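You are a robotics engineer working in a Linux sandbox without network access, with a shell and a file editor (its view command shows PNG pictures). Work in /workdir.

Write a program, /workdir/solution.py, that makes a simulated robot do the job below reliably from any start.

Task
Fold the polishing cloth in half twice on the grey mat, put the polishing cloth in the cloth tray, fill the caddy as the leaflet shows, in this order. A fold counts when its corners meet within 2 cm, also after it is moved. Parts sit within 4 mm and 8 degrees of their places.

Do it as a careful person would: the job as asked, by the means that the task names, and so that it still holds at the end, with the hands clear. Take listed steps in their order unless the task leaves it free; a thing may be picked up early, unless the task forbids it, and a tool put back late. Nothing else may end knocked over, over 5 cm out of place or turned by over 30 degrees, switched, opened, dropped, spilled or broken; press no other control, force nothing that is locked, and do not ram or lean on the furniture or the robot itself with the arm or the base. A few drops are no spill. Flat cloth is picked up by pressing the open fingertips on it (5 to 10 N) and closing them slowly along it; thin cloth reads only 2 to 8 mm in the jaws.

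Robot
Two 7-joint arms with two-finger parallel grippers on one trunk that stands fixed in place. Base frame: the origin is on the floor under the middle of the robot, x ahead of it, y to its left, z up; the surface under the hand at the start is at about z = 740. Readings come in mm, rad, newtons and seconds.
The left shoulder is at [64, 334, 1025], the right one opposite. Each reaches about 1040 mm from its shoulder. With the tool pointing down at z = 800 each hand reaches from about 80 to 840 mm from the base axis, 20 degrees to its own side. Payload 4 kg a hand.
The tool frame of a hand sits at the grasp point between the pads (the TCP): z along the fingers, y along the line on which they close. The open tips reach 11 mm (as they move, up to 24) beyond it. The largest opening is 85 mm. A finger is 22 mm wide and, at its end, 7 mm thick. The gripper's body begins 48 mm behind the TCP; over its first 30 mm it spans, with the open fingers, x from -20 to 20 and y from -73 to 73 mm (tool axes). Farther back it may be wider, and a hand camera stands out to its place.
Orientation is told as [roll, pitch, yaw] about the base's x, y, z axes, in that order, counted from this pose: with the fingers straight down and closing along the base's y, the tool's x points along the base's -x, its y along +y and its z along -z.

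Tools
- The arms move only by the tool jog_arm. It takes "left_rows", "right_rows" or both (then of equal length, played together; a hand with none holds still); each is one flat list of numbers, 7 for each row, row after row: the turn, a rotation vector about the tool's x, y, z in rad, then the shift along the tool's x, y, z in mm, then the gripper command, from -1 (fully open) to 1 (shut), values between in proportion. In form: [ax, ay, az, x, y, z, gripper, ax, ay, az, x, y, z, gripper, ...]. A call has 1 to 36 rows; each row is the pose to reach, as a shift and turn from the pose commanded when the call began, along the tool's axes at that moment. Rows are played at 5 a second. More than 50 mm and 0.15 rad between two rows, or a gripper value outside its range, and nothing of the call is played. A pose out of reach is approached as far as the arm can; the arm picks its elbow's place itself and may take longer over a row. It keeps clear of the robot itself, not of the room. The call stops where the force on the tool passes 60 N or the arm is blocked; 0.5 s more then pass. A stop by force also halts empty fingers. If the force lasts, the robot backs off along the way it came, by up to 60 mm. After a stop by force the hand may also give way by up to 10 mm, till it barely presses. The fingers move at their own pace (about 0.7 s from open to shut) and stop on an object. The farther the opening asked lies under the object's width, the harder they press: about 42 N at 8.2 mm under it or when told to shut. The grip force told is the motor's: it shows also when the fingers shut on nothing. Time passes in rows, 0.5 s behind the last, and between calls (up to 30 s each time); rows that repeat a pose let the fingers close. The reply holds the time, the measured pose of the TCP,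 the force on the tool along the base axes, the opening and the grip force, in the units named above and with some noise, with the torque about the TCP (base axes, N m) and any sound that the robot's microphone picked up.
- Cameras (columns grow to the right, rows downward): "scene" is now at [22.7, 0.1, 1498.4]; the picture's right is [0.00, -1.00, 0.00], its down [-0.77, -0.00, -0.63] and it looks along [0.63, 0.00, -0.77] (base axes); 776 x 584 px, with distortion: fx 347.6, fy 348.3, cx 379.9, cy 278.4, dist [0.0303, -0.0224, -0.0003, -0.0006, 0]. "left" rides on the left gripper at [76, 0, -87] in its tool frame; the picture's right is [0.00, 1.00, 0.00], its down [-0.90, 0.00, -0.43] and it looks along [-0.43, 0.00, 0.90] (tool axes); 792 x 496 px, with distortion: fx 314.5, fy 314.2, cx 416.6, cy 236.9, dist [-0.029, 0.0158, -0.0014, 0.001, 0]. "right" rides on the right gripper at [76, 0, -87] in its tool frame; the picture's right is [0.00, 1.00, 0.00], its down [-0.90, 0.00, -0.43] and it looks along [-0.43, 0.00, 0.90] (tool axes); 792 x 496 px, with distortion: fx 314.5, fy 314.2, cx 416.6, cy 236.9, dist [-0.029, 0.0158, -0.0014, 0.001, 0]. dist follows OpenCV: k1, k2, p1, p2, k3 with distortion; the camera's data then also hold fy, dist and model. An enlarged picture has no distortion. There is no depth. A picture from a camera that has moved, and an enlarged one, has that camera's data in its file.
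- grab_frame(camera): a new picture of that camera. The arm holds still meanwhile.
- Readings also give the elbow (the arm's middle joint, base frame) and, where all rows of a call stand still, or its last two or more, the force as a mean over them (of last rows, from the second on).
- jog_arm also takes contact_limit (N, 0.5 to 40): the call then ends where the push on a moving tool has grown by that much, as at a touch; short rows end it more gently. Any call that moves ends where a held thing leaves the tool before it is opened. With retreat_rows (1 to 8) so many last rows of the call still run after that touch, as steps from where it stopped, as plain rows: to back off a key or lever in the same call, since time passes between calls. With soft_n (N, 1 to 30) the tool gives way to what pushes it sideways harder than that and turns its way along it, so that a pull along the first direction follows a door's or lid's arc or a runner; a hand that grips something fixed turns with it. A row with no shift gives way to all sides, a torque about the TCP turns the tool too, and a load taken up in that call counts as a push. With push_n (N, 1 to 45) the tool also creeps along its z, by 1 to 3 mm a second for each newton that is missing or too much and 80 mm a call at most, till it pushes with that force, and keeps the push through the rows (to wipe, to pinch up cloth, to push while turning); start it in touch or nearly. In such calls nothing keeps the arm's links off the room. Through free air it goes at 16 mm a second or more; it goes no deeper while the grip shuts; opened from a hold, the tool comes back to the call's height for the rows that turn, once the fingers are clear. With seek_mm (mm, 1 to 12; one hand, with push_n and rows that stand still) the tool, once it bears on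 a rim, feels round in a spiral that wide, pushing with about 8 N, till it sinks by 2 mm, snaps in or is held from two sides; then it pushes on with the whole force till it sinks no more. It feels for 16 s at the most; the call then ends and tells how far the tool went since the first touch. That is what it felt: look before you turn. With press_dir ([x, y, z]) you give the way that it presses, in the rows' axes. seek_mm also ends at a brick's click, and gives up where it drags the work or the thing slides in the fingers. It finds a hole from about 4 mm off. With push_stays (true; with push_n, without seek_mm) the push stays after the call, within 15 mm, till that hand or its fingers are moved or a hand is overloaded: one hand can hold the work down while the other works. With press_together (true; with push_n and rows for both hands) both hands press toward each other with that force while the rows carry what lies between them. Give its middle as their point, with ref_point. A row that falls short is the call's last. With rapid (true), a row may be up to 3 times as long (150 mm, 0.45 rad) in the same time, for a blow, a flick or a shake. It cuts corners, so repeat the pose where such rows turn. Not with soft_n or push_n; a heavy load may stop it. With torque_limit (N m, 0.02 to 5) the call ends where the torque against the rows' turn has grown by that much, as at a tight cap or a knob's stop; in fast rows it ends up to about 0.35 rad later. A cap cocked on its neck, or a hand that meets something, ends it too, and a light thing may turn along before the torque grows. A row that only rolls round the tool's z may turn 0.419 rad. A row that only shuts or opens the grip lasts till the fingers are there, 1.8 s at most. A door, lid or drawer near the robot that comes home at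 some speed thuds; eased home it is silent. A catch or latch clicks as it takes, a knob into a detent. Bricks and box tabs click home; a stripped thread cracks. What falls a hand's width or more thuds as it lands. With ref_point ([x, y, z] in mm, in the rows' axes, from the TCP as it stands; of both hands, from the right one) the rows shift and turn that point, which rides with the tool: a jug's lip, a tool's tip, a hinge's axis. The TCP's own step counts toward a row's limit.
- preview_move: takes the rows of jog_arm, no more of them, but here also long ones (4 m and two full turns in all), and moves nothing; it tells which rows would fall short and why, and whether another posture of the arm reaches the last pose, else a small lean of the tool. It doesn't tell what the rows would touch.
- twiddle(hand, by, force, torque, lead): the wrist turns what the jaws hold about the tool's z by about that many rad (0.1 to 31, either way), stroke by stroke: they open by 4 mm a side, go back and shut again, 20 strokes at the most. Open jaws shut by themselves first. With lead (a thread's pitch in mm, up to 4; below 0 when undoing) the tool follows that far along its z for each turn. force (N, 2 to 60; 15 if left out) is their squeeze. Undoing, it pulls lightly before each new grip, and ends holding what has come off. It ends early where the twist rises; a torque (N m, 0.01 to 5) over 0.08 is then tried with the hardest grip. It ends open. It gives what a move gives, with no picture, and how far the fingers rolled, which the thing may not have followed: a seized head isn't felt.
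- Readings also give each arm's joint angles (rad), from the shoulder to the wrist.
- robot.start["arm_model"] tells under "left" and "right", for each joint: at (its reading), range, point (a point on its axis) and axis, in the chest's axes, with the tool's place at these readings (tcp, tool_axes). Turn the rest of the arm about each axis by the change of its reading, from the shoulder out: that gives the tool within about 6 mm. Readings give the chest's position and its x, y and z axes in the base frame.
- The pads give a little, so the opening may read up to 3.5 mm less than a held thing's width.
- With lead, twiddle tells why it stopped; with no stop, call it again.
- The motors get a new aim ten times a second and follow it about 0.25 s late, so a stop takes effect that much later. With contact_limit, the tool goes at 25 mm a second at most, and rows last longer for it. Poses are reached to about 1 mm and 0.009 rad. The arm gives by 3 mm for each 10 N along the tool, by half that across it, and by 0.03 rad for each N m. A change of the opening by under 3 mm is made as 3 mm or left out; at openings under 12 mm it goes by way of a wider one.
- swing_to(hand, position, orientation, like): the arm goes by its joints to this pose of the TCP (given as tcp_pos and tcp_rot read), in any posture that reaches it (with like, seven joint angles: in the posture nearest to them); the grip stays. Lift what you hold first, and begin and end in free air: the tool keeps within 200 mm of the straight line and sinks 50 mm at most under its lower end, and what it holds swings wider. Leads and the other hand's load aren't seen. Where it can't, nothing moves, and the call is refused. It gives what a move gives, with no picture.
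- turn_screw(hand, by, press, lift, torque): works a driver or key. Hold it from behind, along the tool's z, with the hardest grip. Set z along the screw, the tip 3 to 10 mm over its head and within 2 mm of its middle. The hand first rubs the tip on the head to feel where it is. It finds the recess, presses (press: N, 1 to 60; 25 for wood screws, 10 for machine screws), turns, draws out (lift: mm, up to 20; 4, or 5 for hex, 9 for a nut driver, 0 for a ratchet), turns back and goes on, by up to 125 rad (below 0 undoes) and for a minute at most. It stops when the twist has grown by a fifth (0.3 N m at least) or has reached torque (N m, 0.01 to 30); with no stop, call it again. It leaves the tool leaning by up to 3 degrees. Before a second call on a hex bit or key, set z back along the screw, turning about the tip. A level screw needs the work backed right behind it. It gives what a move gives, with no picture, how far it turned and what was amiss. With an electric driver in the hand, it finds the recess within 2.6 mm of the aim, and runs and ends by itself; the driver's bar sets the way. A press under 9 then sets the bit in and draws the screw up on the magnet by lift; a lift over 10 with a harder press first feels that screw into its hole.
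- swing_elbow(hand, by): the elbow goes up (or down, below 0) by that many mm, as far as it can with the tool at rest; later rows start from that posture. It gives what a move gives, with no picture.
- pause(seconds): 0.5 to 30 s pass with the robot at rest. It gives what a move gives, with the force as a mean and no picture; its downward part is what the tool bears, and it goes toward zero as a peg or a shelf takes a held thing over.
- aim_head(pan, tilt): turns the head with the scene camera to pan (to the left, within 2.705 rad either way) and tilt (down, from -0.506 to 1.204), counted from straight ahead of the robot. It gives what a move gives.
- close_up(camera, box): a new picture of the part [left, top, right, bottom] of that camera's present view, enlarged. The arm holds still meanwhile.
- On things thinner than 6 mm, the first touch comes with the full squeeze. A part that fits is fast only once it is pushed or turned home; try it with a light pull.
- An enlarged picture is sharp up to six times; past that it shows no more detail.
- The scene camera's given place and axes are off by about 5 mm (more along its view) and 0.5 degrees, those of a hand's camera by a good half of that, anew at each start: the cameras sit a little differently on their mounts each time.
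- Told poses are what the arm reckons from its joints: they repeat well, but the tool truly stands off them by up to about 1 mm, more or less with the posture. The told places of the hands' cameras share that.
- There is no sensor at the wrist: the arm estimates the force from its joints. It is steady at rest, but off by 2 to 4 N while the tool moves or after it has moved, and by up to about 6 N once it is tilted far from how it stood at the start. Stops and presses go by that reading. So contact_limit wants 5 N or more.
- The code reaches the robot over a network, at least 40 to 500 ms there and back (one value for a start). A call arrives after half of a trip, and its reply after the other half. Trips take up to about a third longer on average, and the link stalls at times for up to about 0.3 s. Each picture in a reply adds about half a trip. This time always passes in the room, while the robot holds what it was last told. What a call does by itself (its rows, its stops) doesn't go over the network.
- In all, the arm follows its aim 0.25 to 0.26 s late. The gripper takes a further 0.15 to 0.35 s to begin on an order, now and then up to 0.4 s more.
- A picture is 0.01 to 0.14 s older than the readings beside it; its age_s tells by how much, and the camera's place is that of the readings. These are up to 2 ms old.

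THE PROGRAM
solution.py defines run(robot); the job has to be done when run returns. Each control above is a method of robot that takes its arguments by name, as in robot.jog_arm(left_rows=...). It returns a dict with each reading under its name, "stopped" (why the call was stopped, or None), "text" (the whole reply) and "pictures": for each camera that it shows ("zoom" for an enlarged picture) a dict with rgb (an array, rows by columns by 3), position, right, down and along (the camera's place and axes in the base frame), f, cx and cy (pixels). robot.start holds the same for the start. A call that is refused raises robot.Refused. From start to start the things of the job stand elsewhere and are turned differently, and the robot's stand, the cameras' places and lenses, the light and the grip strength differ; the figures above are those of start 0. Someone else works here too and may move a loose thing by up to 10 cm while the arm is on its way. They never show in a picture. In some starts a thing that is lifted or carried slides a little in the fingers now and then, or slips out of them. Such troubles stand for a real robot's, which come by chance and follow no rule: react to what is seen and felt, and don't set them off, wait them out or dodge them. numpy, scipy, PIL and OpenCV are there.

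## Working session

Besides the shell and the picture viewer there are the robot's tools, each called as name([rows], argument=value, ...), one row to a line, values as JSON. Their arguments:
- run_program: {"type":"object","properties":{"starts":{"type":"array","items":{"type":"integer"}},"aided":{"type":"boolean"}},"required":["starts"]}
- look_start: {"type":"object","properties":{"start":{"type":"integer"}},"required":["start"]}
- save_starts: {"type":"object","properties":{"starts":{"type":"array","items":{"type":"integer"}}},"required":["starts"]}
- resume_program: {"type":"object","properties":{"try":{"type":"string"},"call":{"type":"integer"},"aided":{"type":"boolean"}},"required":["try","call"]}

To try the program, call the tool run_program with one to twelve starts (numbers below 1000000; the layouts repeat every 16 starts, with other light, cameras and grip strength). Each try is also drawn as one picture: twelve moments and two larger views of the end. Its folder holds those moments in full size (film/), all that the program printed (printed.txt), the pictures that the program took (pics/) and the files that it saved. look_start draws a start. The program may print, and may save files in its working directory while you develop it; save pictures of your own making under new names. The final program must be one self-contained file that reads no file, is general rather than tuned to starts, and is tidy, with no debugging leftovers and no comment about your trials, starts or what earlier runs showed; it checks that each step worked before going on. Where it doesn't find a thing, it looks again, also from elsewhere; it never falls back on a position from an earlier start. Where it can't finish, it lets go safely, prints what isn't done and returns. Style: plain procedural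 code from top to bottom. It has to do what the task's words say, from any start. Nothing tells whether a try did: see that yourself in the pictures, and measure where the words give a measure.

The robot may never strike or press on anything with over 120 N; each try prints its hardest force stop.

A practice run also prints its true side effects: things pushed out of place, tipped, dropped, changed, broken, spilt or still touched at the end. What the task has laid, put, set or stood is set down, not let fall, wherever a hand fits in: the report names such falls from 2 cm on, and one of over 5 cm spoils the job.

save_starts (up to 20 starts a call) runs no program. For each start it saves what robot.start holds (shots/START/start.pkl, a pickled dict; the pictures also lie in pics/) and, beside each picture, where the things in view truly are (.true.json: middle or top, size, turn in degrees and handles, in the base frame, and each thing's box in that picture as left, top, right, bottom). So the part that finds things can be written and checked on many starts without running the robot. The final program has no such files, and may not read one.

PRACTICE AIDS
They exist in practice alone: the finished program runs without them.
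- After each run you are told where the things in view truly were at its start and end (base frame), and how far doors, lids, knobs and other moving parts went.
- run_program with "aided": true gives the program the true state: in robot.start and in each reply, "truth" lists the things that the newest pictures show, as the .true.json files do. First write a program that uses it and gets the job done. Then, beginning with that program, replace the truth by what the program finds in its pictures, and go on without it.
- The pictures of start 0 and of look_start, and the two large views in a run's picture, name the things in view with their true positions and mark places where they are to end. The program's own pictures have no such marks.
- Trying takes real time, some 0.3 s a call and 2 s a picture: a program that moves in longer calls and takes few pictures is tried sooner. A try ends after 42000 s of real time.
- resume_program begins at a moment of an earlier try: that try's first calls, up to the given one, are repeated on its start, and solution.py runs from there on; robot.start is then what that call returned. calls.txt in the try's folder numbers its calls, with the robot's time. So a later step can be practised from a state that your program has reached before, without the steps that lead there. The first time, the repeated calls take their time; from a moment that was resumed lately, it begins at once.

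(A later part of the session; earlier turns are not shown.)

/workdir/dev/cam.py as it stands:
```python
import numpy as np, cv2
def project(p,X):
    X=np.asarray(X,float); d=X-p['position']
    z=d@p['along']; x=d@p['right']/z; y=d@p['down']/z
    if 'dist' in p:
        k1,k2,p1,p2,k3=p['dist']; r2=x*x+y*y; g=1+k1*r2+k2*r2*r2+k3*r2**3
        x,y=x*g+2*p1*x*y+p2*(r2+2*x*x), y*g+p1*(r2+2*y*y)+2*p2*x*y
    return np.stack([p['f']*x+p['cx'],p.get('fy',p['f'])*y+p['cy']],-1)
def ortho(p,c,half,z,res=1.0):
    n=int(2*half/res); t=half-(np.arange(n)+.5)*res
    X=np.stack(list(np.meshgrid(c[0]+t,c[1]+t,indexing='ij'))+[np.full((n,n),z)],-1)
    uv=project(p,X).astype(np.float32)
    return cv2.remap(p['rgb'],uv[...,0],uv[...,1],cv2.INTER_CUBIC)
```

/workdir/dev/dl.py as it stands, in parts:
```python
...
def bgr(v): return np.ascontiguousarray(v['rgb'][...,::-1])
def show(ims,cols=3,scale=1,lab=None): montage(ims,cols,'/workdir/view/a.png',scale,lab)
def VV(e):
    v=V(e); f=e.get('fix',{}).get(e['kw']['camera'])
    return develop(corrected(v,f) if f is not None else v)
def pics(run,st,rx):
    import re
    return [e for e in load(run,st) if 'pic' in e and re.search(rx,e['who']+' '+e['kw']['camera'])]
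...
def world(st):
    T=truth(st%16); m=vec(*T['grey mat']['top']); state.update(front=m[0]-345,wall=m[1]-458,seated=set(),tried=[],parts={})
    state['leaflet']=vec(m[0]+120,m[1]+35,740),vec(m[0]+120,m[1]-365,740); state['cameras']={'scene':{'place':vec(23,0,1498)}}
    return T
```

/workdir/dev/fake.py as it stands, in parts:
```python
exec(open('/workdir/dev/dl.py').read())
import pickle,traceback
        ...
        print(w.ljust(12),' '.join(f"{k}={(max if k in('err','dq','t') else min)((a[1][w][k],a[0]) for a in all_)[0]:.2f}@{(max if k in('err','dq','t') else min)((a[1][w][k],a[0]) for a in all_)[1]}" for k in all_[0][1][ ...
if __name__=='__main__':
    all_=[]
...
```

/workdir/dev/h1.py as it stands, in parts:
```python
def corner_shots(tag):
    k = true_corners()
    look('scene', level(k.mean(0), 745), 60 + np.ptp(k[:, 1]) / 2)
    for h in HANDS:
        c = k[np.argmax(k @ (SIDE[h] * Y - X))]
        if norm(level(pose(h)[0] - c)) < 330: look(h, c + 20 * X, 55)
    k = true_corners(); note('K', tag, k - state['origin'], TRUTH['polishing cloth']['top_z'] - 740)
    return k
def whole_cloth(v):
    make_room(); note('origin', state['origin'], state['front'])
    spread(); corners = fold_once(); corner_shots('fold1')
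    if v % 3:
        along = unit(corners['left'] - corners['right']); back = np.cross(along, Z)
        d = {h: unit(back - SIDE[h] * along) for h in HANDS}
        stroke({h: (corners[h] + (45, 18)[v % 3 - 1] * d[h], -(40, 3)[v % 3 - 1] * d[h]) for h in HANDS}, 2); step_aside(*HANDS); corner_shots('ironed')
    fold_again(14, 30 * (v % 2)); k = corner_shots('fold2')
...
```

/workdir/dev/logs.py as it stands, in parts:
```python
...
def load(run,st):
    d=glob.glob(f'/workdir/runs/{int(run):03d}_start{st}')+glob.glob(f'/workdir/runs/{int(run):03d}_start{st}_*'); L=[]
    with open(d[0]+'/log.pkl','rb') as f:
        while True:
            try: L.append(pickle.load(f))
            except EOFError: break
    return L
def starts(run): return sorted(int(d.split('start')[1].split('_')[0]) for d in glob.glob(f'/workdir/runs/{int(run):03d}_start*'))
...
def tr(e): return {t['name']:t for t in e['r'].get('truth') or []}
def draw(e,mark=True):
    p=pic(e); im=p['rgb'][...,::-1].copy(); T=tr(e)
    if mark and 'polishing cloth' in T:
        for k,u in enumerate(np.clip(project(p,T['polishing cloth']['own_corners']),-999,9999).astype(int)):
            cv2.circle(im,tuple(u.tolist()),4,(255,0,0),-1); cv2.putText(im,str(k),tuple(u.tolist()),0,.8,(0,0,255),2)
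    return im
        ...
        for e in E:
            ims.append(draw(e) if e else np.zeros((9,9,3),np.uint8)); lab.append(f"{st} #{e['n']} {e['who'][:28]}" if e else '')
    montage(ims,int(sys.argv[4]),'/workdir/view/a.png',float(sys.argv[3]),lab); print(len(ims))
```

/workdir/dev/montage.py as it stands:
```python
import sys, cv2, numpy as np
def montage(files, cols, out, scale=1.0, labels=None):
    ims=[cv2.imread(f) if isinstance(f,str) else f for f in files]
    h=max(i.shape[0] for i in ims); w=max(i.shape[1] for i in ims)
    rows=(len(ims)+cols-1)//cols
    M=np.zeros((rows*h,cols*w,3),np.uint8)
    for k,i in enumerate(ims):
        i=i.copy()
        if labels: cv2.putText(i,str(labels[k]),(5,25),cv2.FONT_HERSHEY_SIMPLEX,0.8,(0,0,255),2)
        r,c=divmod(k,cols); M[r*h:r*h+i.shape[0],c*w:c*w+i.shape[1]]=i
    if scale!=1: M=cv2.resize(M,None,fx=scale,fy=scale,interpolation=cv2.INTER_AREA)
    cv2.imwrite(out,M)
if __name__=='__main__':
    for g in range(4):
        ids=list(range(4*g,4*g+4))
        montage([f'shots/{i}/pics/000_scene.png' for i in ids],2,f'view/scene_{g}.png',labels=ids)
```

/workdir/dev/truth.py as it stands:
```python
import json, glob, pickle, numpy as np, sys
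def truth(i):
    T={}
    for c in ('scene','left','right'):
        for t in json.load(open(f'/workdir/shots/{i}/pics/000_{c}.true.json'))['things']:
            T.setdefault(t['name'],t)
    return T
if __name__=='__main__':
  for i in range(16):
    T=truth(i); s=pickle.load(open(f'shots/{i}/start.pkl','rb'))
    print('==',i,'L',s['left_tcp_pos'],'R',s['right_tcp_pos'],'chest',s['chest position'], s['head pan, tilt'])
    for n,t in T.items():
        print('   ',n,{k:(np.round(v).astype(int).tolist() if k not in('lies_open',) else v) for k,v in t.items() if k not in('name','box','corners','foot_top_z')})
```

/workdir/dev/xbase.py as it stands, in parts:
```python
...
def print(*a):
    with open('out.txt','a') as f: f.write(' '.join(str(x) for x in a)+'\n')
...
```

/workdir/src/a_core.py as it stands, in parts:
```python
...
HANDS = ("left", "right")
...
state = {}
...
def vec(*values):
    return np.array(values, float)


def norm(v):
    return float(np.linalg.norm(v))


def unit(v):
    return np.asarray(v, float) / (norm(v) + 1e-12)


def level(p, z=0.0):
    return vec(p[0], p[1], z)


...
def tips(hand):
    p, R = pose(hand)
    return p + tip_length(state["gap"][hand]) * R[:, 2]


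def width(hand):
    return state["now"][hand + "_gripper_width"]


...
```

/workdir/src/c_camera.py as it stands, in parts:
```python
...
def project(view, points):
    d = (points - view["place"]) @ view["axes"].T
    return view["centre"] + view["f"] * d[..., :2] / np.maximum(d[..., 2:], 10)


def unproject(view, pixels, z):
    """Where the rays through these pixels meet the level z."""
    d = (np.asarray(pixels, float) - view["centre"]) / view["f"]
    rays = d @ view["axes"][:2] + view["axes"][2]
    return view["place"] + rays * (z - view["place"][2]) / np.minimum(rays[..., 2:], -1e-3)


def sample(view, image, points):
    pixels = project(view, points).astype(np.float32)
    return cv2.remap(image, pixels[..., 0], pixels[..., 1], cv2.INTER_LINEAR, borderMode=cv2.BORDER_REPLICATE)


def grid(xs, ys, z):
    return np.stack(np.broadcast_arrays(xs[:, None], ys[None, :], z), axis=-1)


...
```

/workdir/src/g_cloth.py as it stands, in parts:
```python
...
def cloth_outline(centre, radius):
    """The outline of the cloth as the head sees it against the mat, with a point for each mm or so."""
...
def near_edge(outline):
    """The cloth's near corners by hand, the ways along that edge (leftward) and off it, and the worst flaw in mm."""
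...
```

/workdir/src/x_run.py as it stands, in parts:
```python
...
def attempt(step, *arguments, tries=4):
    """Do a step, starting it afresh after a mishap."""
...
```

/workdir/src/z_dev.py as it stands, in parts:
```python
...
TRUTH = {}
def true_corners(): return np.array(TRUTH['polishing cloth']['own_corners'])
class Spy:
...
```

```bash
cd /workdir && python3 dev/logs.py 15 76 0.4 5 'cloth_outline' && for s in 104 113 137 146 167 189; do echo "== $s"; grep -E '^(tip|W |taut|edge|FAILED whole|K |origin)' runs/015_start$s/out.txt | cut -c1-120 | sed -E 's/^taut ([0-9]+)\.[0-9]+ ([0-9]+)\..*/taut \1 \2/; s/^(edge).*\] (\[[^]]*\])$/\1\2/; s/^tip (.)[a-z]* (\[[^]]*\]) \[[^]]*\]/tip \1\2/; s/False//; s/\.[0-9]+//g; s/,0\] 38 /]/' | tr '\n' ';' | cut -c1-1100; echo; done
```

```text
11
== 104
origin [360,-56,740] 249;tip l[24,130];W 1 2;tip r[-12,-97];W 1 3;taut 316 388;edge[100,15,100];tip l[107,-6]True;W 1 2;taut 215 273;edge[2,4,2];edge[2,4,2];W 1 2 1;edge[2,16,2];edge[2,15,2];W 1 0 2;edge[7,17,28];W 1 1 2;edge[6,1,0];edge[6,0,0];W 1 2 1;edge[5,16,2];FAILED whole_cloth 6 the cloth's corners won't lie flat;origin [360,-65,740] 249;tip l[-13,191];W 1 2;tip r[76,-133];W 1 2;taut 339 408;edge[19,12,53];tip l[110,14]True;W 1 3;taut 229 259;edge[42,3109,1382];tip r[57,163];W 1 5;taut 146 184;edge[21,63,86];tip l[158,-25];FAILED whole_cloth 6 a finger met something on its way to the cloth;

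== 113
origin [360,-4,740] 298;tip l[90,88];W 1 2;tip r[23,-124];W 1 2;taut 335 379;edge[14,43,52];tip l[105,20]True;W 1 2;taut 230 267;edge[16,5,0];edge[16,5,0];W 1 2 1;edge[13,11,5];edge[13,11,5];W 1 2 2;edge[23,1,1];edge[23,1,1];W 1 2 1;edge[4,13,3];edge[4,13,3];W 1 1 2;edge[18,3,2];FAILED whole_cloth 7 the cloth's corners won't lie flat;origin [360,-4,740] 298;tip l[1,120];W 1 2;tip r[71,-36];W 1 2;taut 250 293;edge[10,21,32];tip l[75,59];W 1 2;taut 235 311;edge[13,13,89];tip r[106,27];W 1 4;FAILED whole_cloth 7 the right elbow would meet the wall;

== 137
origin [360,-8,740] 297;tip l[49,129];W 1 2;tip r[-28,-112];W 1 5;taut 336 390;edge[27,26,37];tip l[106,13]True;W 1 0;tip l[101,7,0] 48 True;W 1 2;taut 221 252;edge[5,1,2];edge[4,1,3];W 1 2 1;edge[2,1,0];FAILED whole_cloth 8 a hand was stopped as it carried the cloth;

== 146
origin [360,-4,740] 299;tip l[8,70];W 1 2;tip r[12,-23];W 1 2;taut 245 306;edge[18,7,34];tip l[88,-31];W 1 1;taut 175 236;edge[7,20,75];tip r[-16,93];W 1 2;FAILED whole_cloth 9 the right elbow would meet the wall;origin [360,-4,740] 299;tip l[85,93];W 1 2;tip r[85,-105];W 1 2;taut 314 382;edge[6,26,68];tip l[68,1]True;W 1 2;FAILED whole_cloth 9 the right elbow would meet the wall;

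== 167
origin [360,-7,740] 297;tip l[86,57];W 1 2;tip r[10,-40];W 1 2;taut 261 305;edge[12,8,31];tip l[63,-35];W 1 1;taut 184 249;edge[4,25,59];tip r[-22,94];W 1 2;FAILED whole_cloth 10 the right elbow would meet the wall;origin [360,-5,740] 297;tip l[72,102];W 1 2;tip r[4,-98];W 1 2;taut 314 337;edge[29,1,105];tip l[101,-37];W 1 2;taut 175 217;edge[15,3,0];edge[15,3,0];W 1 2 0;edge[19,6,4];W 1 1 1;edge[6,6,6];edge[6,6,6];W 1 1 1;edge[17,5,1];edge[16,6,1];W 1 2 1;edge[10,5,5];FAILED whole_cloth 10 the cloth's corners won't lie flat;

== 189
origin [393,-106,740] 347;tip l[84,23];W 1 3;tip r[96,-83];W 1 2;taut 292 363;edge[9,132,103];tip l[108,21]True;W 1 2;taut 225 245;edge[3,3,1];edge[2,3,1];W 1 2 1;edge[6,7,0];K fold1 [[-37,-139,12],[-26,-146,1],[-16,165,3],[-19,165,1]] 17;K ironed [[-39,-140,7],[-27,-147,1],[-16,165,4],[-31,168,1]] 17;edge[4,7,2];W 2 6;W 2 7;FAILED whole_cloth 11 the cloth slipped;origin [393,-105,740] 347;tip l[-14,163];W 1 1;tip r[62,-114];W 1 2;taut 320 409;edge[27,27,10];tip l[83,2]True;W 1 2;taut 239 264;edge[18,19,58];tip r[21,187];FAILED whole_cloth 11 a hand was stopped on its way to the cloth;
```

View /workdir/view/a.png

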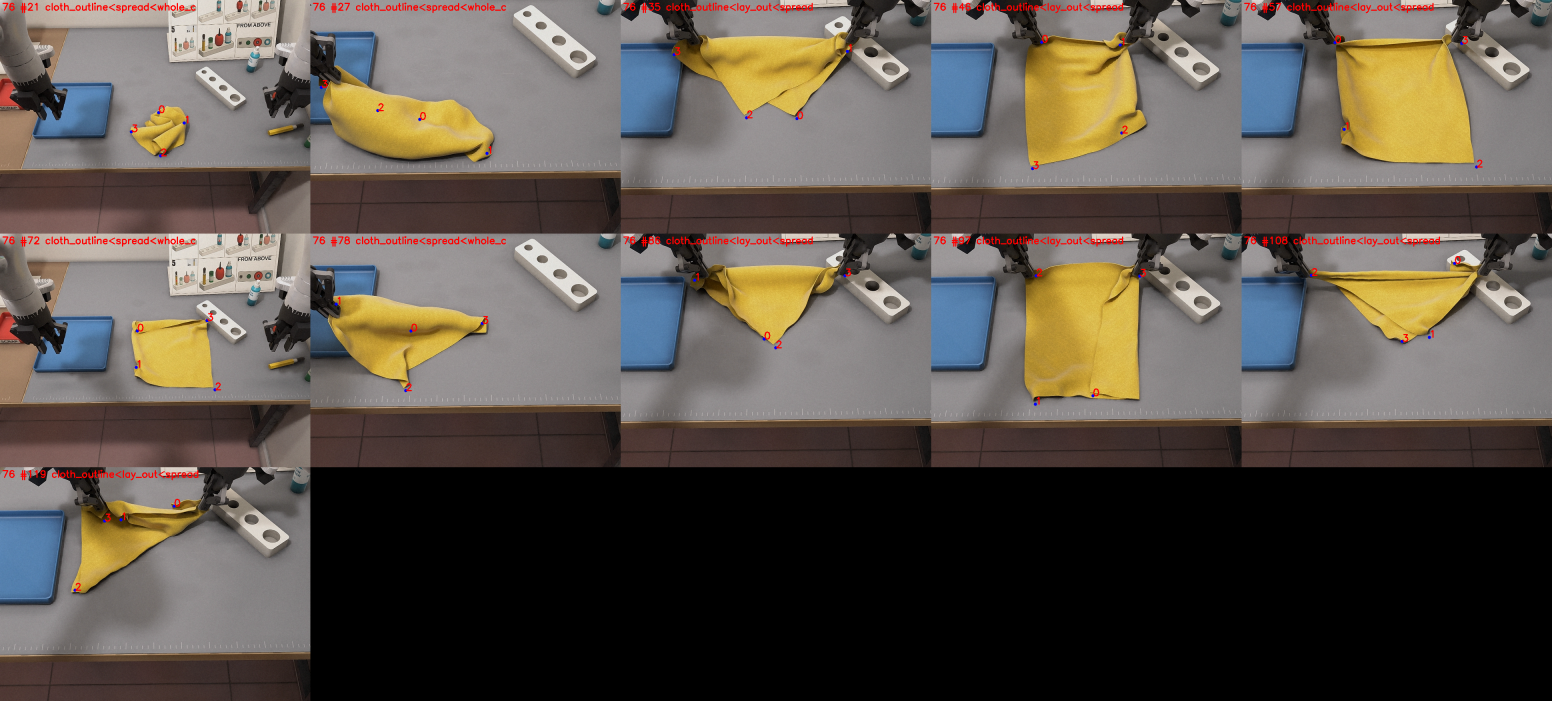

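```bash
cd /workdir && cat > dev/cz.py <<'E'
exec(open('/workdir/dev/dl.py').read())
# cz.py RUN start:calls ... -> top-down rectified crops of the cloth
def top(e,half=(190,200),res=1.0,mark=True,c=None):
    v=VV(e); k=np.array(tr(e)['polishing cloth']['own_corners']) if tr(e).get('polishing cloth') else None
    c=k.mean(0) if c is None else c
    cells=grid(c[0]+np.arange(half[0],-half[0],-res),c[1]+np.arange(half[1],-half[1],-res),742.)
    im=np.ascontiguousarray(sample(v,bgr(v),cells))
    if mark and k is not None:
        for i,p in enumerate(k):
            q=unproject(v,project(v,p),742.); u=(int((c[1]+half[1]-q[1])/res),int((c[0]+half[0]-q[0])/res))
            cv2.circle(im,u,2,(255,0,0),-1); cv2.putText(im,f'{i}:{p[2]-740:.0f}',(u[0]-14,u[1]+16),0,.42,(0,0,255),1)
    return im
if __name__=='__main__':
    ims=[];lab=[]
    for a in sys.argv[4:]:
        st,rx=a.split(':')
        for e in (pics(sys.argv[1],st,rx) if not rx[0].isdigit() else [e for e in load(sys.argv[1],st) if e['n'] in eval(rx+',')]):
            ims.append(top(e,res=float(sys.argv[2]))); lab.append(f"{st} #{e['n']}")
    show(ims,int(sys.argv[3]),1,lab); print(len(ims))
E
python3 dev/cz.py 15 1.3 5 '113:fold_once' '104:fold_once' 
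```

```text
15
```

View /workdir/view/a.png

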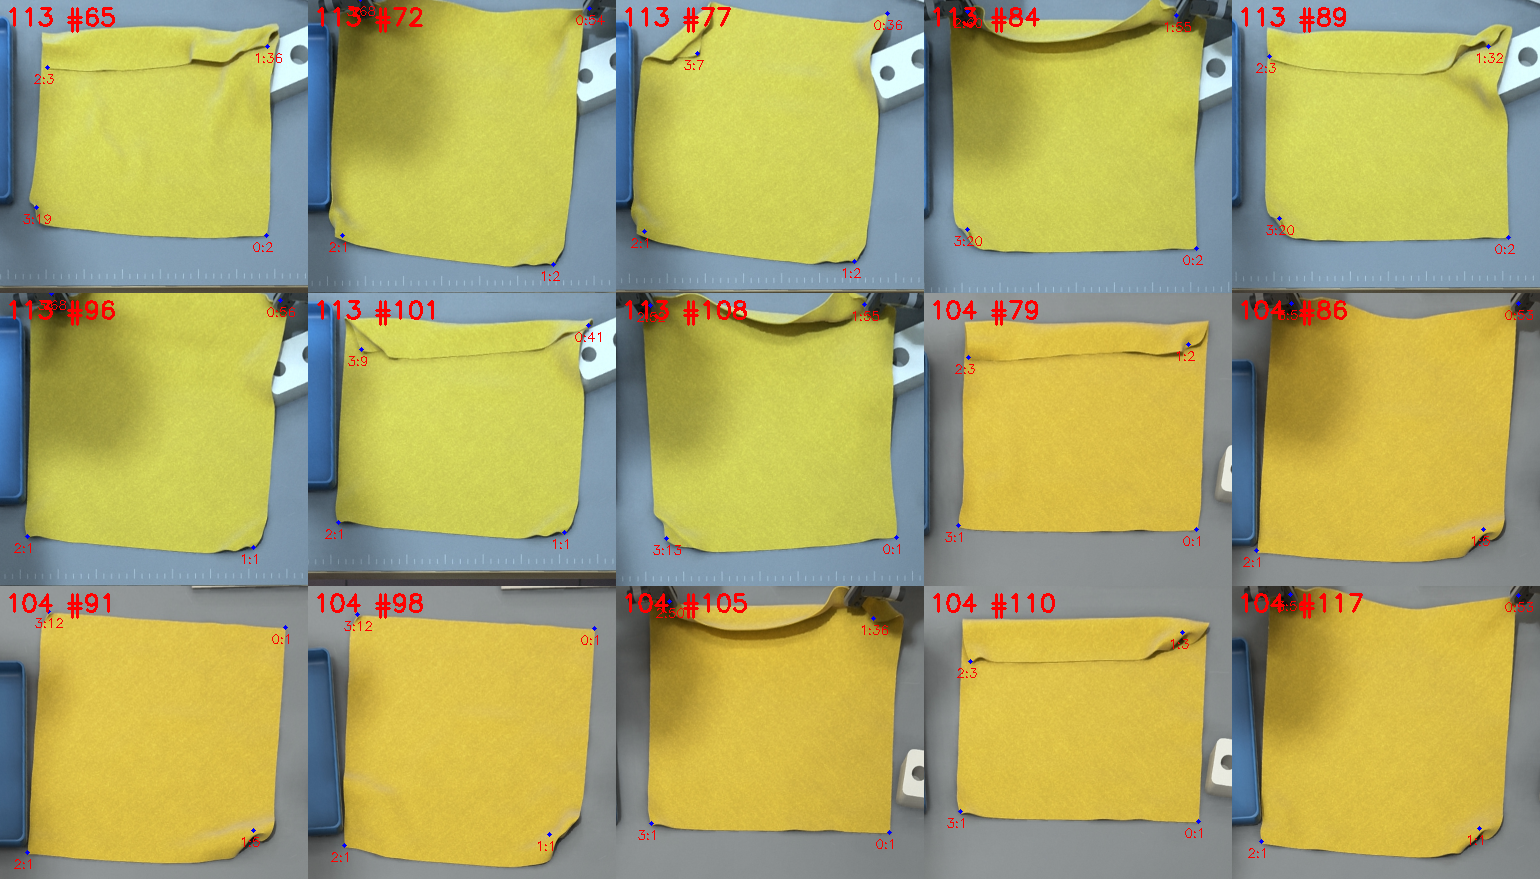

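```bash
cd /workdir && cat > dev/cz2.py <<'E'
src=open('/workdir/dev/cz.py').read().split("if __name__")[0]; exec(src)
ims=[];lab=[]
for a in sys.argv[2:]:
    st,n,i=a.split(':'); e=[e for e in load(sys.argv[1],st) if e['n']==int(n)][0]; v=V(e); k=np.array(tr(e)['polishing cloth']['own_corners'])
    p=k[int(i)]+unit(level(k.mean(0)-k[int(i)]))*18; u=project(v,p); s=48*v['f']/norm(p-v['place']); z=150/s
    im=cv2.warpAffine(bgr(v),np.array([[z,0,150-z*u[0]],[0,z,150-z*u[1]]]),(300,300),flags=cv2.INTER_CUBIC)
    g=im.astype(np.float32); g=np.clip(g+2*(g-cv2.GaussianBlur(g,(0,0),15)),0,255).astype(np.uint8)
    cv2.circle(g,tuple(((project(v,k[int(i)])-u)*z+150).astype(int).tolist()),2,(255,0,0),-1); ims.append(g); lab.append(a)
show(ims,5,1,lab)
E
python3 dev/cz2.py 15 104:79:1 104:86:1 104:98:1 104:110:1 104:117:1 113:65:3 113:84:3 113:108:3 113:72:1 113:96:1 113:72:2 113:96:2 76:46:2 76:57:1 76:72:1
```

```text
(no output)
```

View /workdir/view/a.png

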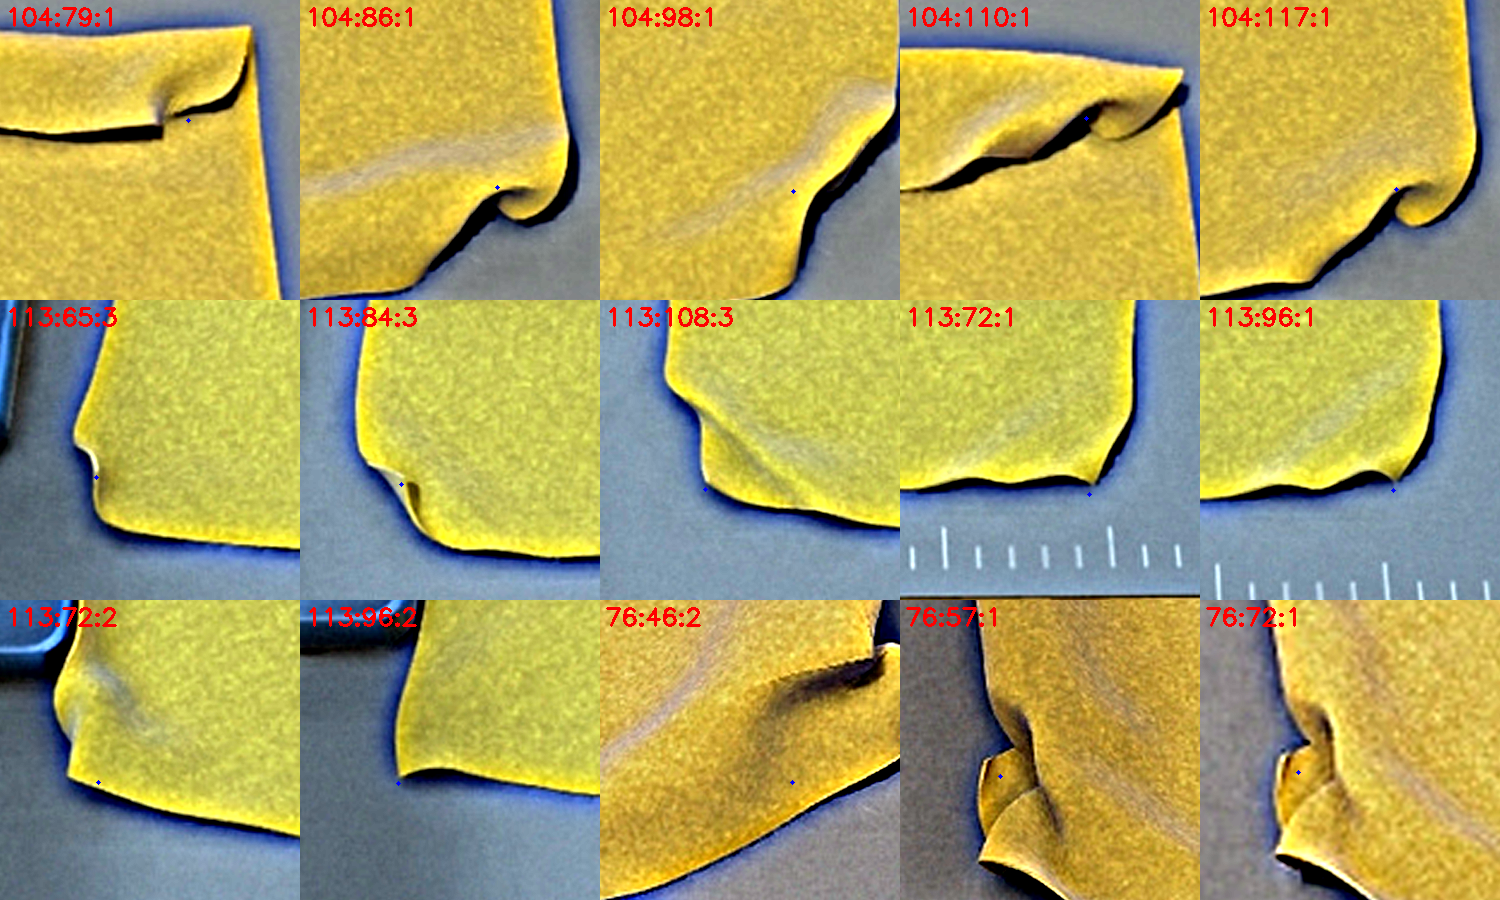

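```bash
cd /workdir && cat > dev/dmg.py <<'E'
exec(open('/workdir/dev/dl.py').read())
import re
def note(*a): pass
def setup(run,st):
    T=world(st); state['parts']={}; state['origin']=vec(0,0,740)
def outline_of(e):
    global look
    look=lambda *a: VV(e)
    return cloth_outline(0,0)
TRUTH={}
if __name__=='__main__':
  for st in starts(sys.argv[1]):
    L=load(sys.argv[1],st); setup(sys.argv[1],st); pend={}; H={i:[] for i in range(4)}; Fmax={}
    for e in L:
        r=e['r']
        if e['name']=='jog_arm' and e['who'].startswith('pinch') and 'contact_limit' not in e['kw']:
            for h in HANDS:
                if h+'_rows' in e['kw'] and r[h+'_gripper_width']<12 and e['kw'][h+'_rows'][-1]>.99:
                    pend[h]=(('T' if 'take_tip' in e['who'] else 'F' if 'fold_once' in e['who'] else 'X')+h[0],r[h+'_gripper_width'],e['n'])
        if 'left_tcp_pos' in r: now=r
        if 'pic' in e and 'cloth_outline' in e['who'] and 'polishing cloth' in tr(e):
            k=np.array(tr(e)['polishing cloth']['own_corners']); state['now']=now; state['gap']=dict.fromkeys(HANDS,0)
            for h in list(pend):
                d=np.linalg.norm(k-tips(h),axis=1); t,w,n=pend.pop(h)
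                if d.min()<70 and width(h)<10: H[d.argmin()].append(f'{t}{n}(w{w:.1f},d{d.min():.0f})')
            if 'lay_out' in e['who'] or 'fold_once' in e['who']:
                try: c,al,b,fl=near_edge(outline_of(e))
                except Exception: continue
                if abs(norm(c['left']-c['right'])-315)<25:
                    for h in HANDS:
                        d=np.linalg.norm(k-c[h],axis=1); s=f'={d.min():.0f}'
                        if 'lay_out' in e['who']: H[d.argmin()].append(s)
    print(st,' | '.join(' '.join(H[i]) for i in H))
E
python3 dev/dmg.py 15
```

```text
5  | Tr30(w2.7,d20) Tr64(w3.2,d13) |  | Tl24(w2.4,d59)
20 =17 Fr71(w2.5,d11) | Tr47(w2.8,d18) =6 Tr114(w3.6,d29) | Tl58(w2.8,d21) =8 Tl125(w2.5,d10) | Tl41(w1.7,d55) =5 Fl71(w1.7,d2) Tl108(w3.1,d2) Tr136(w3.1,d3)
46 Tl41(w1.5,d4) Tr74(w1.5,d13) Tr116(w3.2,d13) =5 Fr152(w1.5,d4) =8 Fr176(w1.5,d3) | Tr30(w2.0,d8) =36 Tl127(w2.5,d30) =21 Fl152(w2.8,d11) =9 Fl176(w2.5,d5) | Tl63(w2.8,d62) =9 Tl110(w2.0,d7) =9 Fl140(w1.5,d9) =5 Fl164(w1.5,d4) =2 | Tl24(w3.2,d16) Tr52(w2.5,d11) Tl85(w3.2,d18) =23 Fr140(w2.5,d22) =30 Fr164(w2.8,d25) =30
59 Tl41(w2.4,d2) =10 Fl77(w1.6,d13) Tl114(w2.0,d25) | Tr30(w2.4,d43) =18 Fl65(w2.4,d18) =14 | =12 Fr65(w2.4,d6) =4 Tr120(w2.0,d7) | Tr52(w2.4,d12) =12 Fr77(w2.8,d10) Tl131(w7.2,d18)
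76 =23 Tl41(w2.3,d3) Tr103(w2.6,d68) =67 | Tr30(w2.6,d22) Tl75(w3.6,d31) | Tl92(w2.0,d9) =47 | Tl24(w2.6,d35) =70 Tr52(w2.6,d7) Tr81(w4.3,d1) Tl114(w3.6,d24)
80 Tl41(w2.3,d17) Tr74(w2.3,d4) =7 Fr110(w2.0,d4) Tr166(w2.9,d40) Tl221(w2.0,d23) =10 Fl246(w2.3,d9) =7 Fl270(w2.3,d2) | Tr30(w2.3,d10) =8 Fr98(w2.0,d4) =10 Tl177(w2.0,d1) Tr210(w3.2,d15) =18 Fr246(w2.3,d15) =18 Fr270(w2.3,d13) | =15 Fl98(w2.0,d17) =10 Tl153(w2.9,d7) Tr188(w2.0,d10) =13 Fr234(w2.0,d16) =12 Fr258(w2.0,d15) =11 | Tr52(w2.9,d40) Tl85(w2.3,d10) =16 Fl110(w2.3,d1) Tl199(w2.9,d26) =14 Fl234(w2.3,d14) =24 Fl258(w2.9,d19) =31
104 =4 Fr82(w1.6,d1) =2 Fr113(w1.6,d2) Tr139(w2.3,d26) | Tr58(w3.2,d3) =28 Fr101(w2.0,d37) =28 Tl150(w3.6,d18) | Tl69(w2.3,d6) =2 Fl101(w1.6,d2) =5 Tl133(w2.3,d3) Tr161(w5.2,d28) | Tl52(w2.3,d40) =6 Fl82(w2.0,d6) =6 Fl113(w2.0,d5)
113 =4 Fr68(w1.6,d2) =2 Fr92(w1.6,d4) =2 | Tr44(w2.4,d6) =11 Fr80(w2.4,d7) =12 Fr104(w2.4,d10) | Tl55(w2.4,d18) =19 Fl80(w2.0,d9) =3 Fl104(w1.6,d3) Tl141(w2.0,d3) | Tl38(w2.0,d16) =27 Fl68(w2.4,d17) =31 Fl92(w2.4,d20) =18 Tl124(w2.4,d21)
137 =3 Fr89(w1.6,d4) | Tr58(w5.2,d7) =31 | Tl76(w2.0,d37) =33 | Tl52(w2.9,d32) =8 Fl89(w2.3,d6)
146 Tl88(w1.9,d9) | Tr77(w2.7,d13) Tl125(w2.7,d20) |  | Tr131(w2.3,d28)
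167 Tl69(w1.5,d12) =4 Fr135(w1.9,d12) =10 Fr159(w1.9,d14) | Tr58(w2.7,d3) Tl98(w2.3,d18) =15 Fl135(w1.9,d19) =12 Fl159(w2.3,d2) | Tl115(w2.3,d17) =5 Fl147(w1.9,d4) =8 | Tr104(w2.7,d41) =9 Fr147(w1.9,d12) =12
189 =4 Fr68(w1.4,d4) Tr117(w2.2,d4) | Tr44(w2.5,d15) =7 Tl128(w2.9,d14) | Tl55(w2.5,d9) =8 Tl111(w1.4,d15) | Tl38(w3.6,d40) =4 Fl68(w2.5,d4)
```

```bash
cd /workdir && python3 - <<'E'
exec(open('dev/dl.py').read())
from logs import draw
ims=[];lab=[]
for st in (20,59,80,189):
    for e in pics(15,st,'corner_shots')[:3]: ims.append(cv2.resize(draw(e),(512,340),interpolation=cv2.INTER_AREA)); lab.append(f"{st} #{e['n']} {e['kw']['camera']}")
show(ims,3,1,lab)
E
```

```text
(no output)
```

View /workdir/view/a.png

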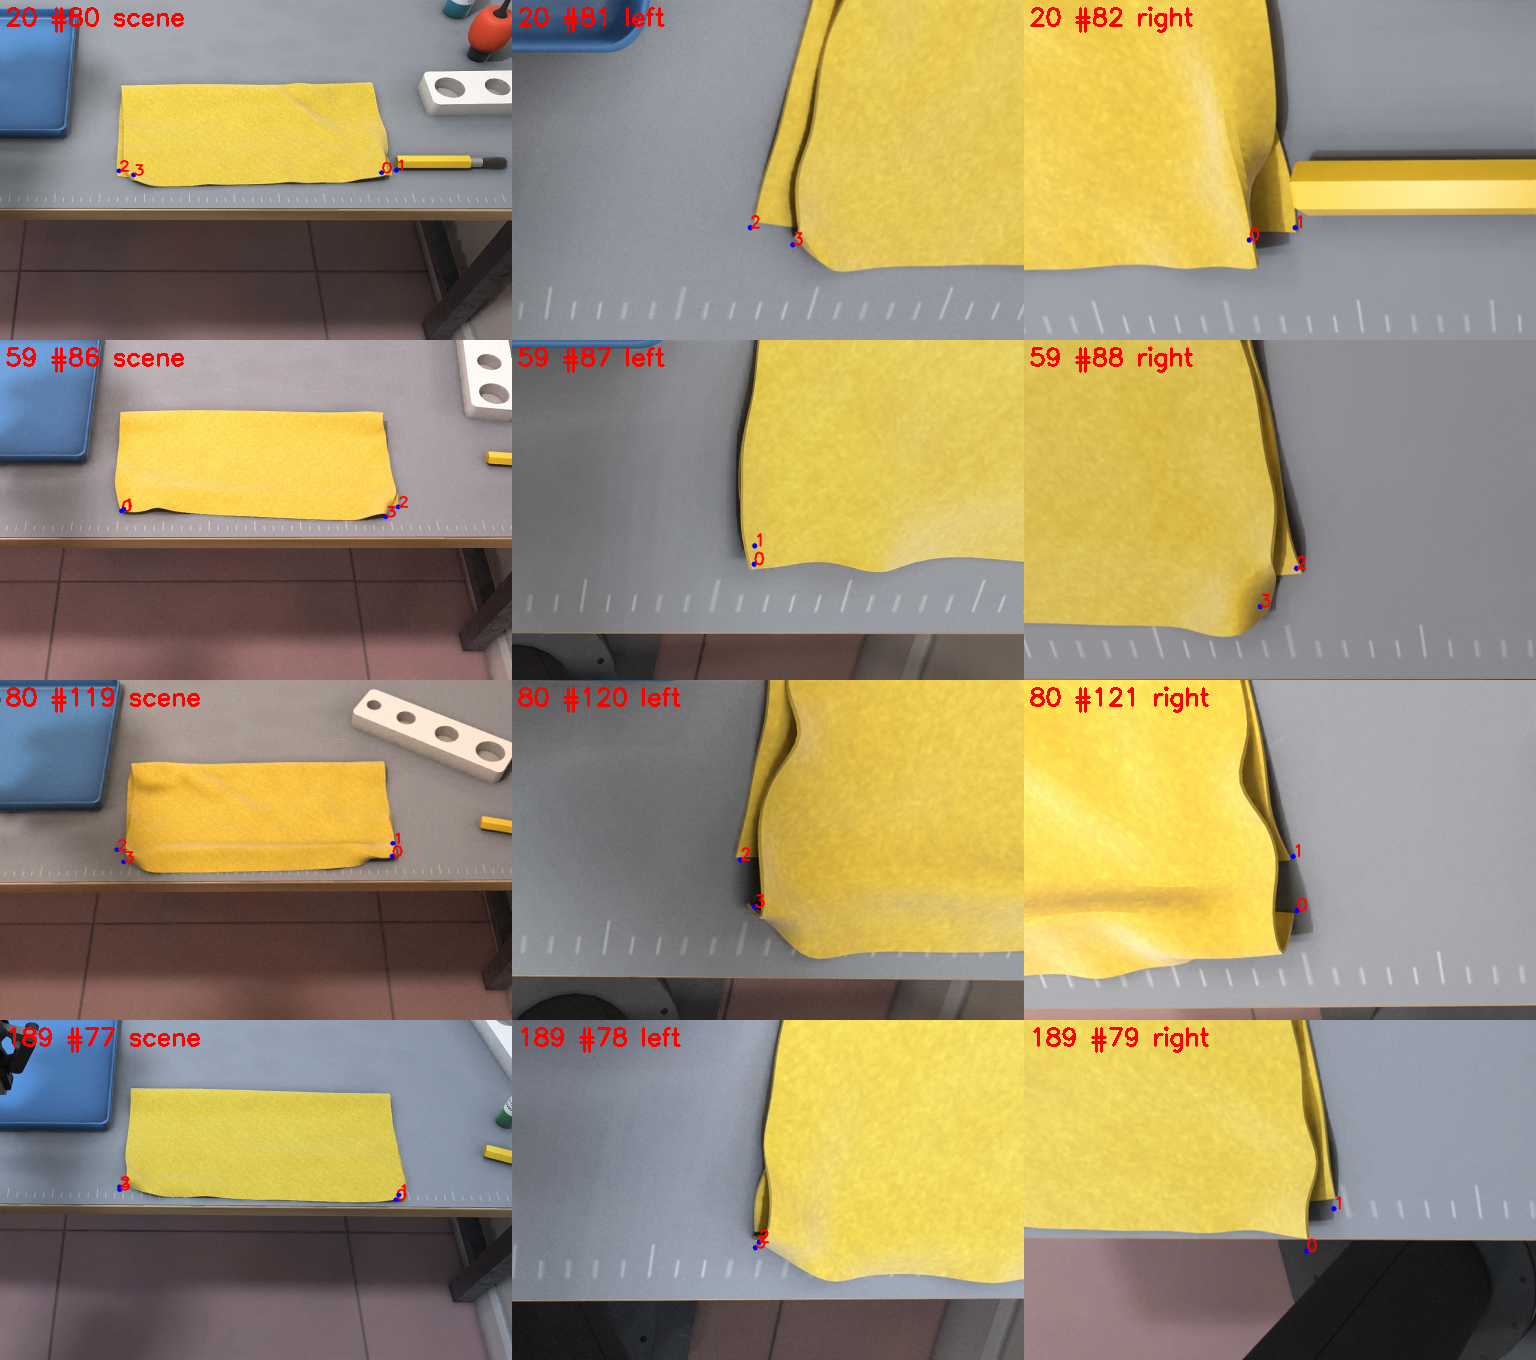

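```bash
cd /workdir && cat > dev/ctx.sh <<'E'
#!/bin/bash
# ctx.sh RUN START REGEX BEFORE [max]
grep -E -m${5:-1} -B$4 "$3" /workdir/runs/$(printf %03d $1)_start$2/out.txt | grep -vE '^(truth|go|part|seated|caddy|tray)' | sed -E 's/<whole_cloth[^ ]*//; s/<attempt[^ ]*//; s/\.[0-9]([],])/\1/g; s/ \[([0-9]+) [0-9]+\]/ t\1/' | cut -c1-${6:-250}
E
chmod +x dev/ctx.sh; for s in 80 189; do dev/ctx.sh 15 $s 'FAILED.*slipped' 12; echo; done; dev/ctx.sh 15 5 'FAILED.*slipped' 4 2; for s in 20 46 76; do dev/ctx.sh 15 $s 'FAILED.*way to the cloth' 2 1 420; echo; done; dev/ctx.sh 15 137 'FAILED.*carried' 1 1 420
```

```text
#130 t262 jog_a pinch<fold_again |l [417,-21,786] F[1,1,-2] w42.0 e[198,63,1319] j0.83 
#131 t264 jog_a pinch<fold_again |l [418,-21,762] F[-1,3,5] w42.0 e[208,55,1306] j0.82 
F 5.10
#132 t267 jog_a pinch<fold_again |l [438,-20,764] F[-4,1,7] w5.5 e[221,56,1300] j0.88 
W 2 5.50
#133 t269 jog_a carry<fold_again |l [436,-8,768] F[0,2,0] w2.3 e[391,331,1284] j0.42 
#134 t272 jog_a pinch<fold_again |r [574,-10,786] F[0,2,1] w42.0 e[304,-53,1226] j0.84 
#135 t274 jog_a pinch<fold_again |r [574,-10,762] F[-2,0,6] w42.0 e[309,-49,1215] j0.89 
F 5.80
#136 t276 jog_a pinch<fold_again |r [555,-12,765] F[4,1,6] w6.7 e[294,-47,1230] j0.94 
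W 2 6.70
#137 t278 jog_a carry<fold_again |l [466,-11,833] F[1,0,-2] w2.3 e[316,288,1356] j0.55 |r [584,-25,835] F[0,1,1] w0.0 e[304,-70,1248] j0.75 stopped in row 4 (right hand): the held thing left the tool; the commanded pose is now the measured one
FAILED whole_cloth 5 the cloth slipped

#88 t208 jog_a pinch<fold_again |l [361,-111,787] F[0,1,1] w42.1 e[173,41,1309] j0.79 
#89 t210 jog_a pinch<fold_again |l [361,-111,763] F[-1,1,5] w42.1 e[179,32,1297] j0.81 
F 5.00
#90 t213 jog_a pinch<fold_again |l [380,-113,766] F[-5,0,8] w6.8 e[192,34,1293] j0.83 
W 2 6.80
#91 t215 jog_a carry<fold_again |l [378,-102,771] F[-1,2,0] w2.2 e[356,219,1302] j0.48 
#92 t218 jog_a pinch<fold_again |r [513,-111,787] F[2,-1,-2] w42.1 e[291,-117,1305] j0.92 
#93 t221 jog_a pinch<fold_again |r [513,-111,763] F[0,-1,6] w42.1 e[301,-113,1293] j0.91 
F 6.10
#94 t223 jog_a pinch<fold_again |r [495,-111,765] F[6,0,5] w7.2 e[289,-113,1303] j0.84 
W 2 7.20
#95 t225 jog_a carry<fold_again |l [418,-106,833] F[0,1,-1] w2.2 e[301,219,1352] j0.60 |r [535,-117,836] F[1,-2,-2] w0.0 e[287,-132,1319] j1.00 stopped in row 4 (right hand): the held thing left the tool; the commanded pose is now the measured one
FAILED whole_cloth 11 the cloth slipped

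F 5.80
#41 t97 jog_a pinch<take_tip<spread |l [564,-1,766] F[0,-1,3] w6.0 e[322,94,1254] j1.07 
W 1 6.00
#42 t101 jog_a carry<carry_abreast<hang_taut |l [422,115,1125] F[-3,0,-2] w0.0 e[87,329,1445] j0.80 |r [422,-129,1124] F[-1,1,0] w2.7 e[84,-327,1445] j0.78 
FAILED whole_cloth 0 the cloth slipped
--
F 6.00
#75 t192 jog_a pinch<take_tip<spread |l [500,-81,765] F[-3,-2,7] w1.5 e[314,92,1261] j1.10 
W 1 1.50
#76 t194 jog_a carry<carry_abreast<hang_taut |l [525,2,831] F[-2,0,-2] w0.0 e[309,148,1311] j1.02 |r [620,-119,851] F[-1,1,-1] w3.2 e[338,-211,1317] j1.06 stopped in row 9 (left hand): the held thing left the tool; the commanded pose is now the measu
FAILED whole_cloth 0 the cloth slipped
tip left [5,-51,0] [0.93,0.38,0] 38 False
#145 t302 jog_a pinch<take_tip<spread |l [519,-140,856] F[-1,2,-2] w50.4 e[323,85,1244] j0.71 left hand out of reach,approached as far as the arm can: row 19 (row 19: the arm would meet the other arm; short by 8.0 mm and 0.07 rad)
FAILED whole_cloth 1 a hand was stopped on its way to the cloth

tip right [12,119,0] [1,0,0] 38 False
#94 t212 jog_a pinch<take_tip<spread |r [439,37,861] F[1,1,0] w49.5 e[152,-22,1297] j0.89 right hand out of reach,approached as far as the arm can: row 7 (row 7: the arm would meet the other arm; short by 35.0 mm and 0.035 rad)
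FAILED whole_cloth 2 a hand was stopped on its way to the cloth

tip left [-1,-143,0] [0.79,0.61,0] 38 False
#61 t142 jog_a pinch<take_tip<spread |l [480,-110,860] F[3,-1,0] w50.5 e[293,108,1296] j0.88 left hand out of reach,approached as far as the arm can: row 17 (row 17: the arm would meet the other arm; short by 22.0 mm and 0.157 rad)
FAILED whole_cloth 4 a hand was stopped on its way to the cloth

#96 t190 jog_a carry<fold_once |l [390,164,780] F[0,0,0] w2.3 e[321,412,1344] j0.26 |r [373,-140,778] F[1,-1,0] w1.6 e[334,-436,1326] j0.19 the right upper arm leant on something,up to 36 N hardest press of base,trunk or arm so far: 34 N stops so far: 1 stopped in row 2 (right hand): the arm was blocked (upper arm on something outside); the commanded pose is now the measured one
FAILED whole_cloth 8 a hand was stopped as it carried the cloth
```

```bash
cd /workdir && for s in 5 146 167 113; do dev/ctx.sh 15 $s 'FAILED.*elbow' 4 1 330; echo; done; grep -h -E 'swing swing_elbow|\] swing move|\] swing ' runs/015_start*/out.txt | grep -v 'swing swing<' | wc -l;  grep -h -E '\] swing ' runs/015_start*/out.txt | grep -v 'swing swing<' | sed -E 's/.*\] swing ([a-z_]*<[a-z_]*)[^ ]* \|r (\[[^]]*\]).*(e\[[^]]*\]) j[0-9.]*/\1 \2 \3/' | cut -c1-200 | head -14
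```

```text
#139 t329 jog_a let_go<insert<fill_hole |r [653,-214,916] F[-1,0,0] w39.3 e[351,-225,1310] j0.73 
#140 t331 jog_a go<travel<park |r [294,-300,985] F[1,1,1] w39.3 e[22,-356,1443] j0.36 
#141 t332 swing go<travel<park |r [294,-300,985] F[1,1,0] w39.3 e[24,-355,1443] j0.36 right hand out of reach,approached as far as the arm can: row 1
FAILED fill_hole lens brush the right elbow would meet the wall

#99 t238 jog_a pinch<take_tip<spread |r [379,78,765] F[-3,0,9] w2.7 e[161,-11,1280] j0.84 
W 1 2.70
#100 t242 jog_a carry<carry_abreast<hang_taut |l [374,120,1116] F[-1,1,-2] w1.9 e[44,352,1445] j0.66 |r [377,-129,1116] F[0,0,0] w2.7 e[46,-349,1445] j0.67 
#101 t243 swing carry<carry_abreast<hang_taut |r [376,-129,1116] F[0,0,0] w2.7 e[45,-349,1445] j0.67 right hand out of reach,approached as far as the arm can: row 1
FAILED whole_cloth 9 the right elbow would meet the wall

#80 t174 jog_a pinch<take_tip<spread |r [373,82,765] F[-4,-2,7] w2.7 e[150,-4,1276] j0.92 
W 1 2.70
#81 t178 jog_a carry<carry_abreast<hang_taut |l [374,120,1115] F[-2,-3,-1] w1.5 e[44,348,1445] j0.66 |r [375,-134,1116] F[-2,0,-2] w2.7 e[43,-354,1445] j0.66 
#82 t179 swing carry<carry_abreast<hang_taut |r [375,-134,1116] F[-2,0,-2] w2.7 e[43,-354,1445] j0.66 right hand out of reach,approached as far as the arm can: row 1
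FAILED whole_cloth 10 the right elbow would meet the wall

#152 t386 jog_a pinch<take_tip<spread |r [502,23,766] F[-6,0,10] w4.0 e[250,-31,1253] j1.05 
W 1 4.00
#153 t390 jog_a carry<carry_abreast<hang_taut |l [374,90,1116] F[1,-1,-2] w2.0 e[47,347,1445] j0.67 |r [374,-98,1116] F[2,-1,-2] w3.6 e[49,-351,1445] j0.67 
#154 t391 swing carry<carry_abreast<hang_taut |r [375,-97,1116] F[2,0,-2] w3.6 e[50,-350,1445] j0.67 right hand out of reach,approached as far as the arm can: row 1
FAILED whole_cloth 7 the right elbow would meet the wall

21
carry<carry_abreast [375.0,-97.8,1116.3] e[50,-350,1445] right hand out of reach,approached as far as the arm can: row 1
take<fill_hole [415.5,-292.4,799.6] e[290,-391,1372] right hand out of reach,approached as far as the arm can: row 1
carry<fold_once [402.9,-140.4,811.7] e[280,-322,1384] right hand out of reach,approached as far as the arm can: row 1
free_hands<attempt [373.9,-140.7,778.5] e[334,-436,1326] right hand out of reach,approached as far as the arm can: row 1 the right upper arm leant on something,up to 5 N hardest press of base,trunk or
free_hands<attempt [356.2,-88.2,811.4] e[311,-343,1363] right hand out of reach,approached as far as the arm can: row 1 the right upper arm leant on something,up to 33 N hardest press of base,trunk or
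go<travel [253.7,-304.6,981.8] e[-17,-363,1437] right hand out of reach,approached as far as the arm can: row 1 hardest press of base,trunk or arm so far: 68 N stops so far: 2
go<travel [234.5,-312.7,991.2] e[-45,-372,1430] right hand out of reach,approached as far as the arm can: row 1 hardest press of base,trunk or arm so far: 68 N stops so far: 2
go<travel [234.5,-312.7,991.2] e[-45,-372,1430] right hand out of reach,approached as far as the arm can: row 1 hardest press of base,trunk or arm so far: 68 N stops so far: 2
go<travel [234.5,-312.7,991.2] e[-45,-372,1430] right hand out of reach,approached as far as the arm can: row 1 hardest press of base,trunk or arm so far: 68 N stops so far: 2
go<travel [234.5,-312.7,991.2] e[-45,-372,1430] right hand out of reach,approached as far as the arm can: row 1 hardest press of base,trunk or arm so far: 68 N stops so far: 2
go<travel [234.4,-312.7,991.2] e[-45,-372,1430] right hand out of reach,approached as far as the arm can: row 1 hardest press of base,trunk or arm so far: 68 N stops so far: 2
go<travel [234.4,-312.7,991.2] e[-45,-372,1430] right hand out of reach,approached as far as the arm can: row 1 hardest press of base,trunk or arm so far: 68 N stops so far: 2
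carry<carry_abreast [376.9,-129.3,1116.1] e[45,-349,1445] right hand out of reach,approached as far as the arm can: row 1
carry<carry_abreast [375.6,-138.9,1116.4] e[41,-353,1445] right hand out of reach,approached as far as the arm can: row 1
```

```bash
cd /workdir && ls runs | sed 's/_start.*//' | uniq -c | tr '\n' ' '; for r in runs/010* runs/011*; do echo $r; grep -E '^(W|E1|E2|slide)' $r/out.txt | cut -c1-130; done; echo; grep -h '^T [24]' runs/007*/out.txt | cut -c1-200 | head -20
```

```text
      1 002       1 003       2 004       6 005      12 006      12 007       6 008       1 009       1 010       1 011       1 012       6 013       6 014      12 015 runs/010_start5
runs/011_start5
E1 fold1 [16,-13,2] [12,9,7]
E1 patted [16,-6,3] [7,4,6]
slide 5.60 5.80
E1 slid [-6,0,0] [-1,4,7]
W 3.60 3.60
E2 fold2 32 [[-6,-7,1],[-6,-2,9],[-1,-1,32],[13,9,19]]
E2 patted 26 [[-2,-4,1],[-4,0,7],[-8,-6,17],[14,10,16]]
slide 4.00
E2 slid 22 [[6,2,1],[1,2,3],[-12,-8,9],[4,4,15]]
W 8.00 3.60
E2 lift3 91 [[-27,-7,1],[-19,12,11],[22,1,66],[25,-7,76]]
E2 tray 182 [[31,62,5],[61,74,10],[-41,-76,17],[-51,-60,27]]
E2 patted 191 [[35,64,5],[65,76,10],[-45,-80,7],[-55,-62,15]]
```

```bash
cd /workdir && python3 - <<'E'
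exec(open('dev/dl.py').read())
from logs import draw
ims=[];lab=[]
for run in (10,11):
  for st in starts(run):
    P=[e for e in load(run,st) if 'pic' in e]
    for e in P[-10:]: ims.append(cv2.resize(draw(e),(310,230),interpolation=cv2.INTER_AREA)); lab.append(f"{run} #{e['n']} {e['who'][:6]}")
show(ims,5,1,lab)
E
```

```text
(no output)
```

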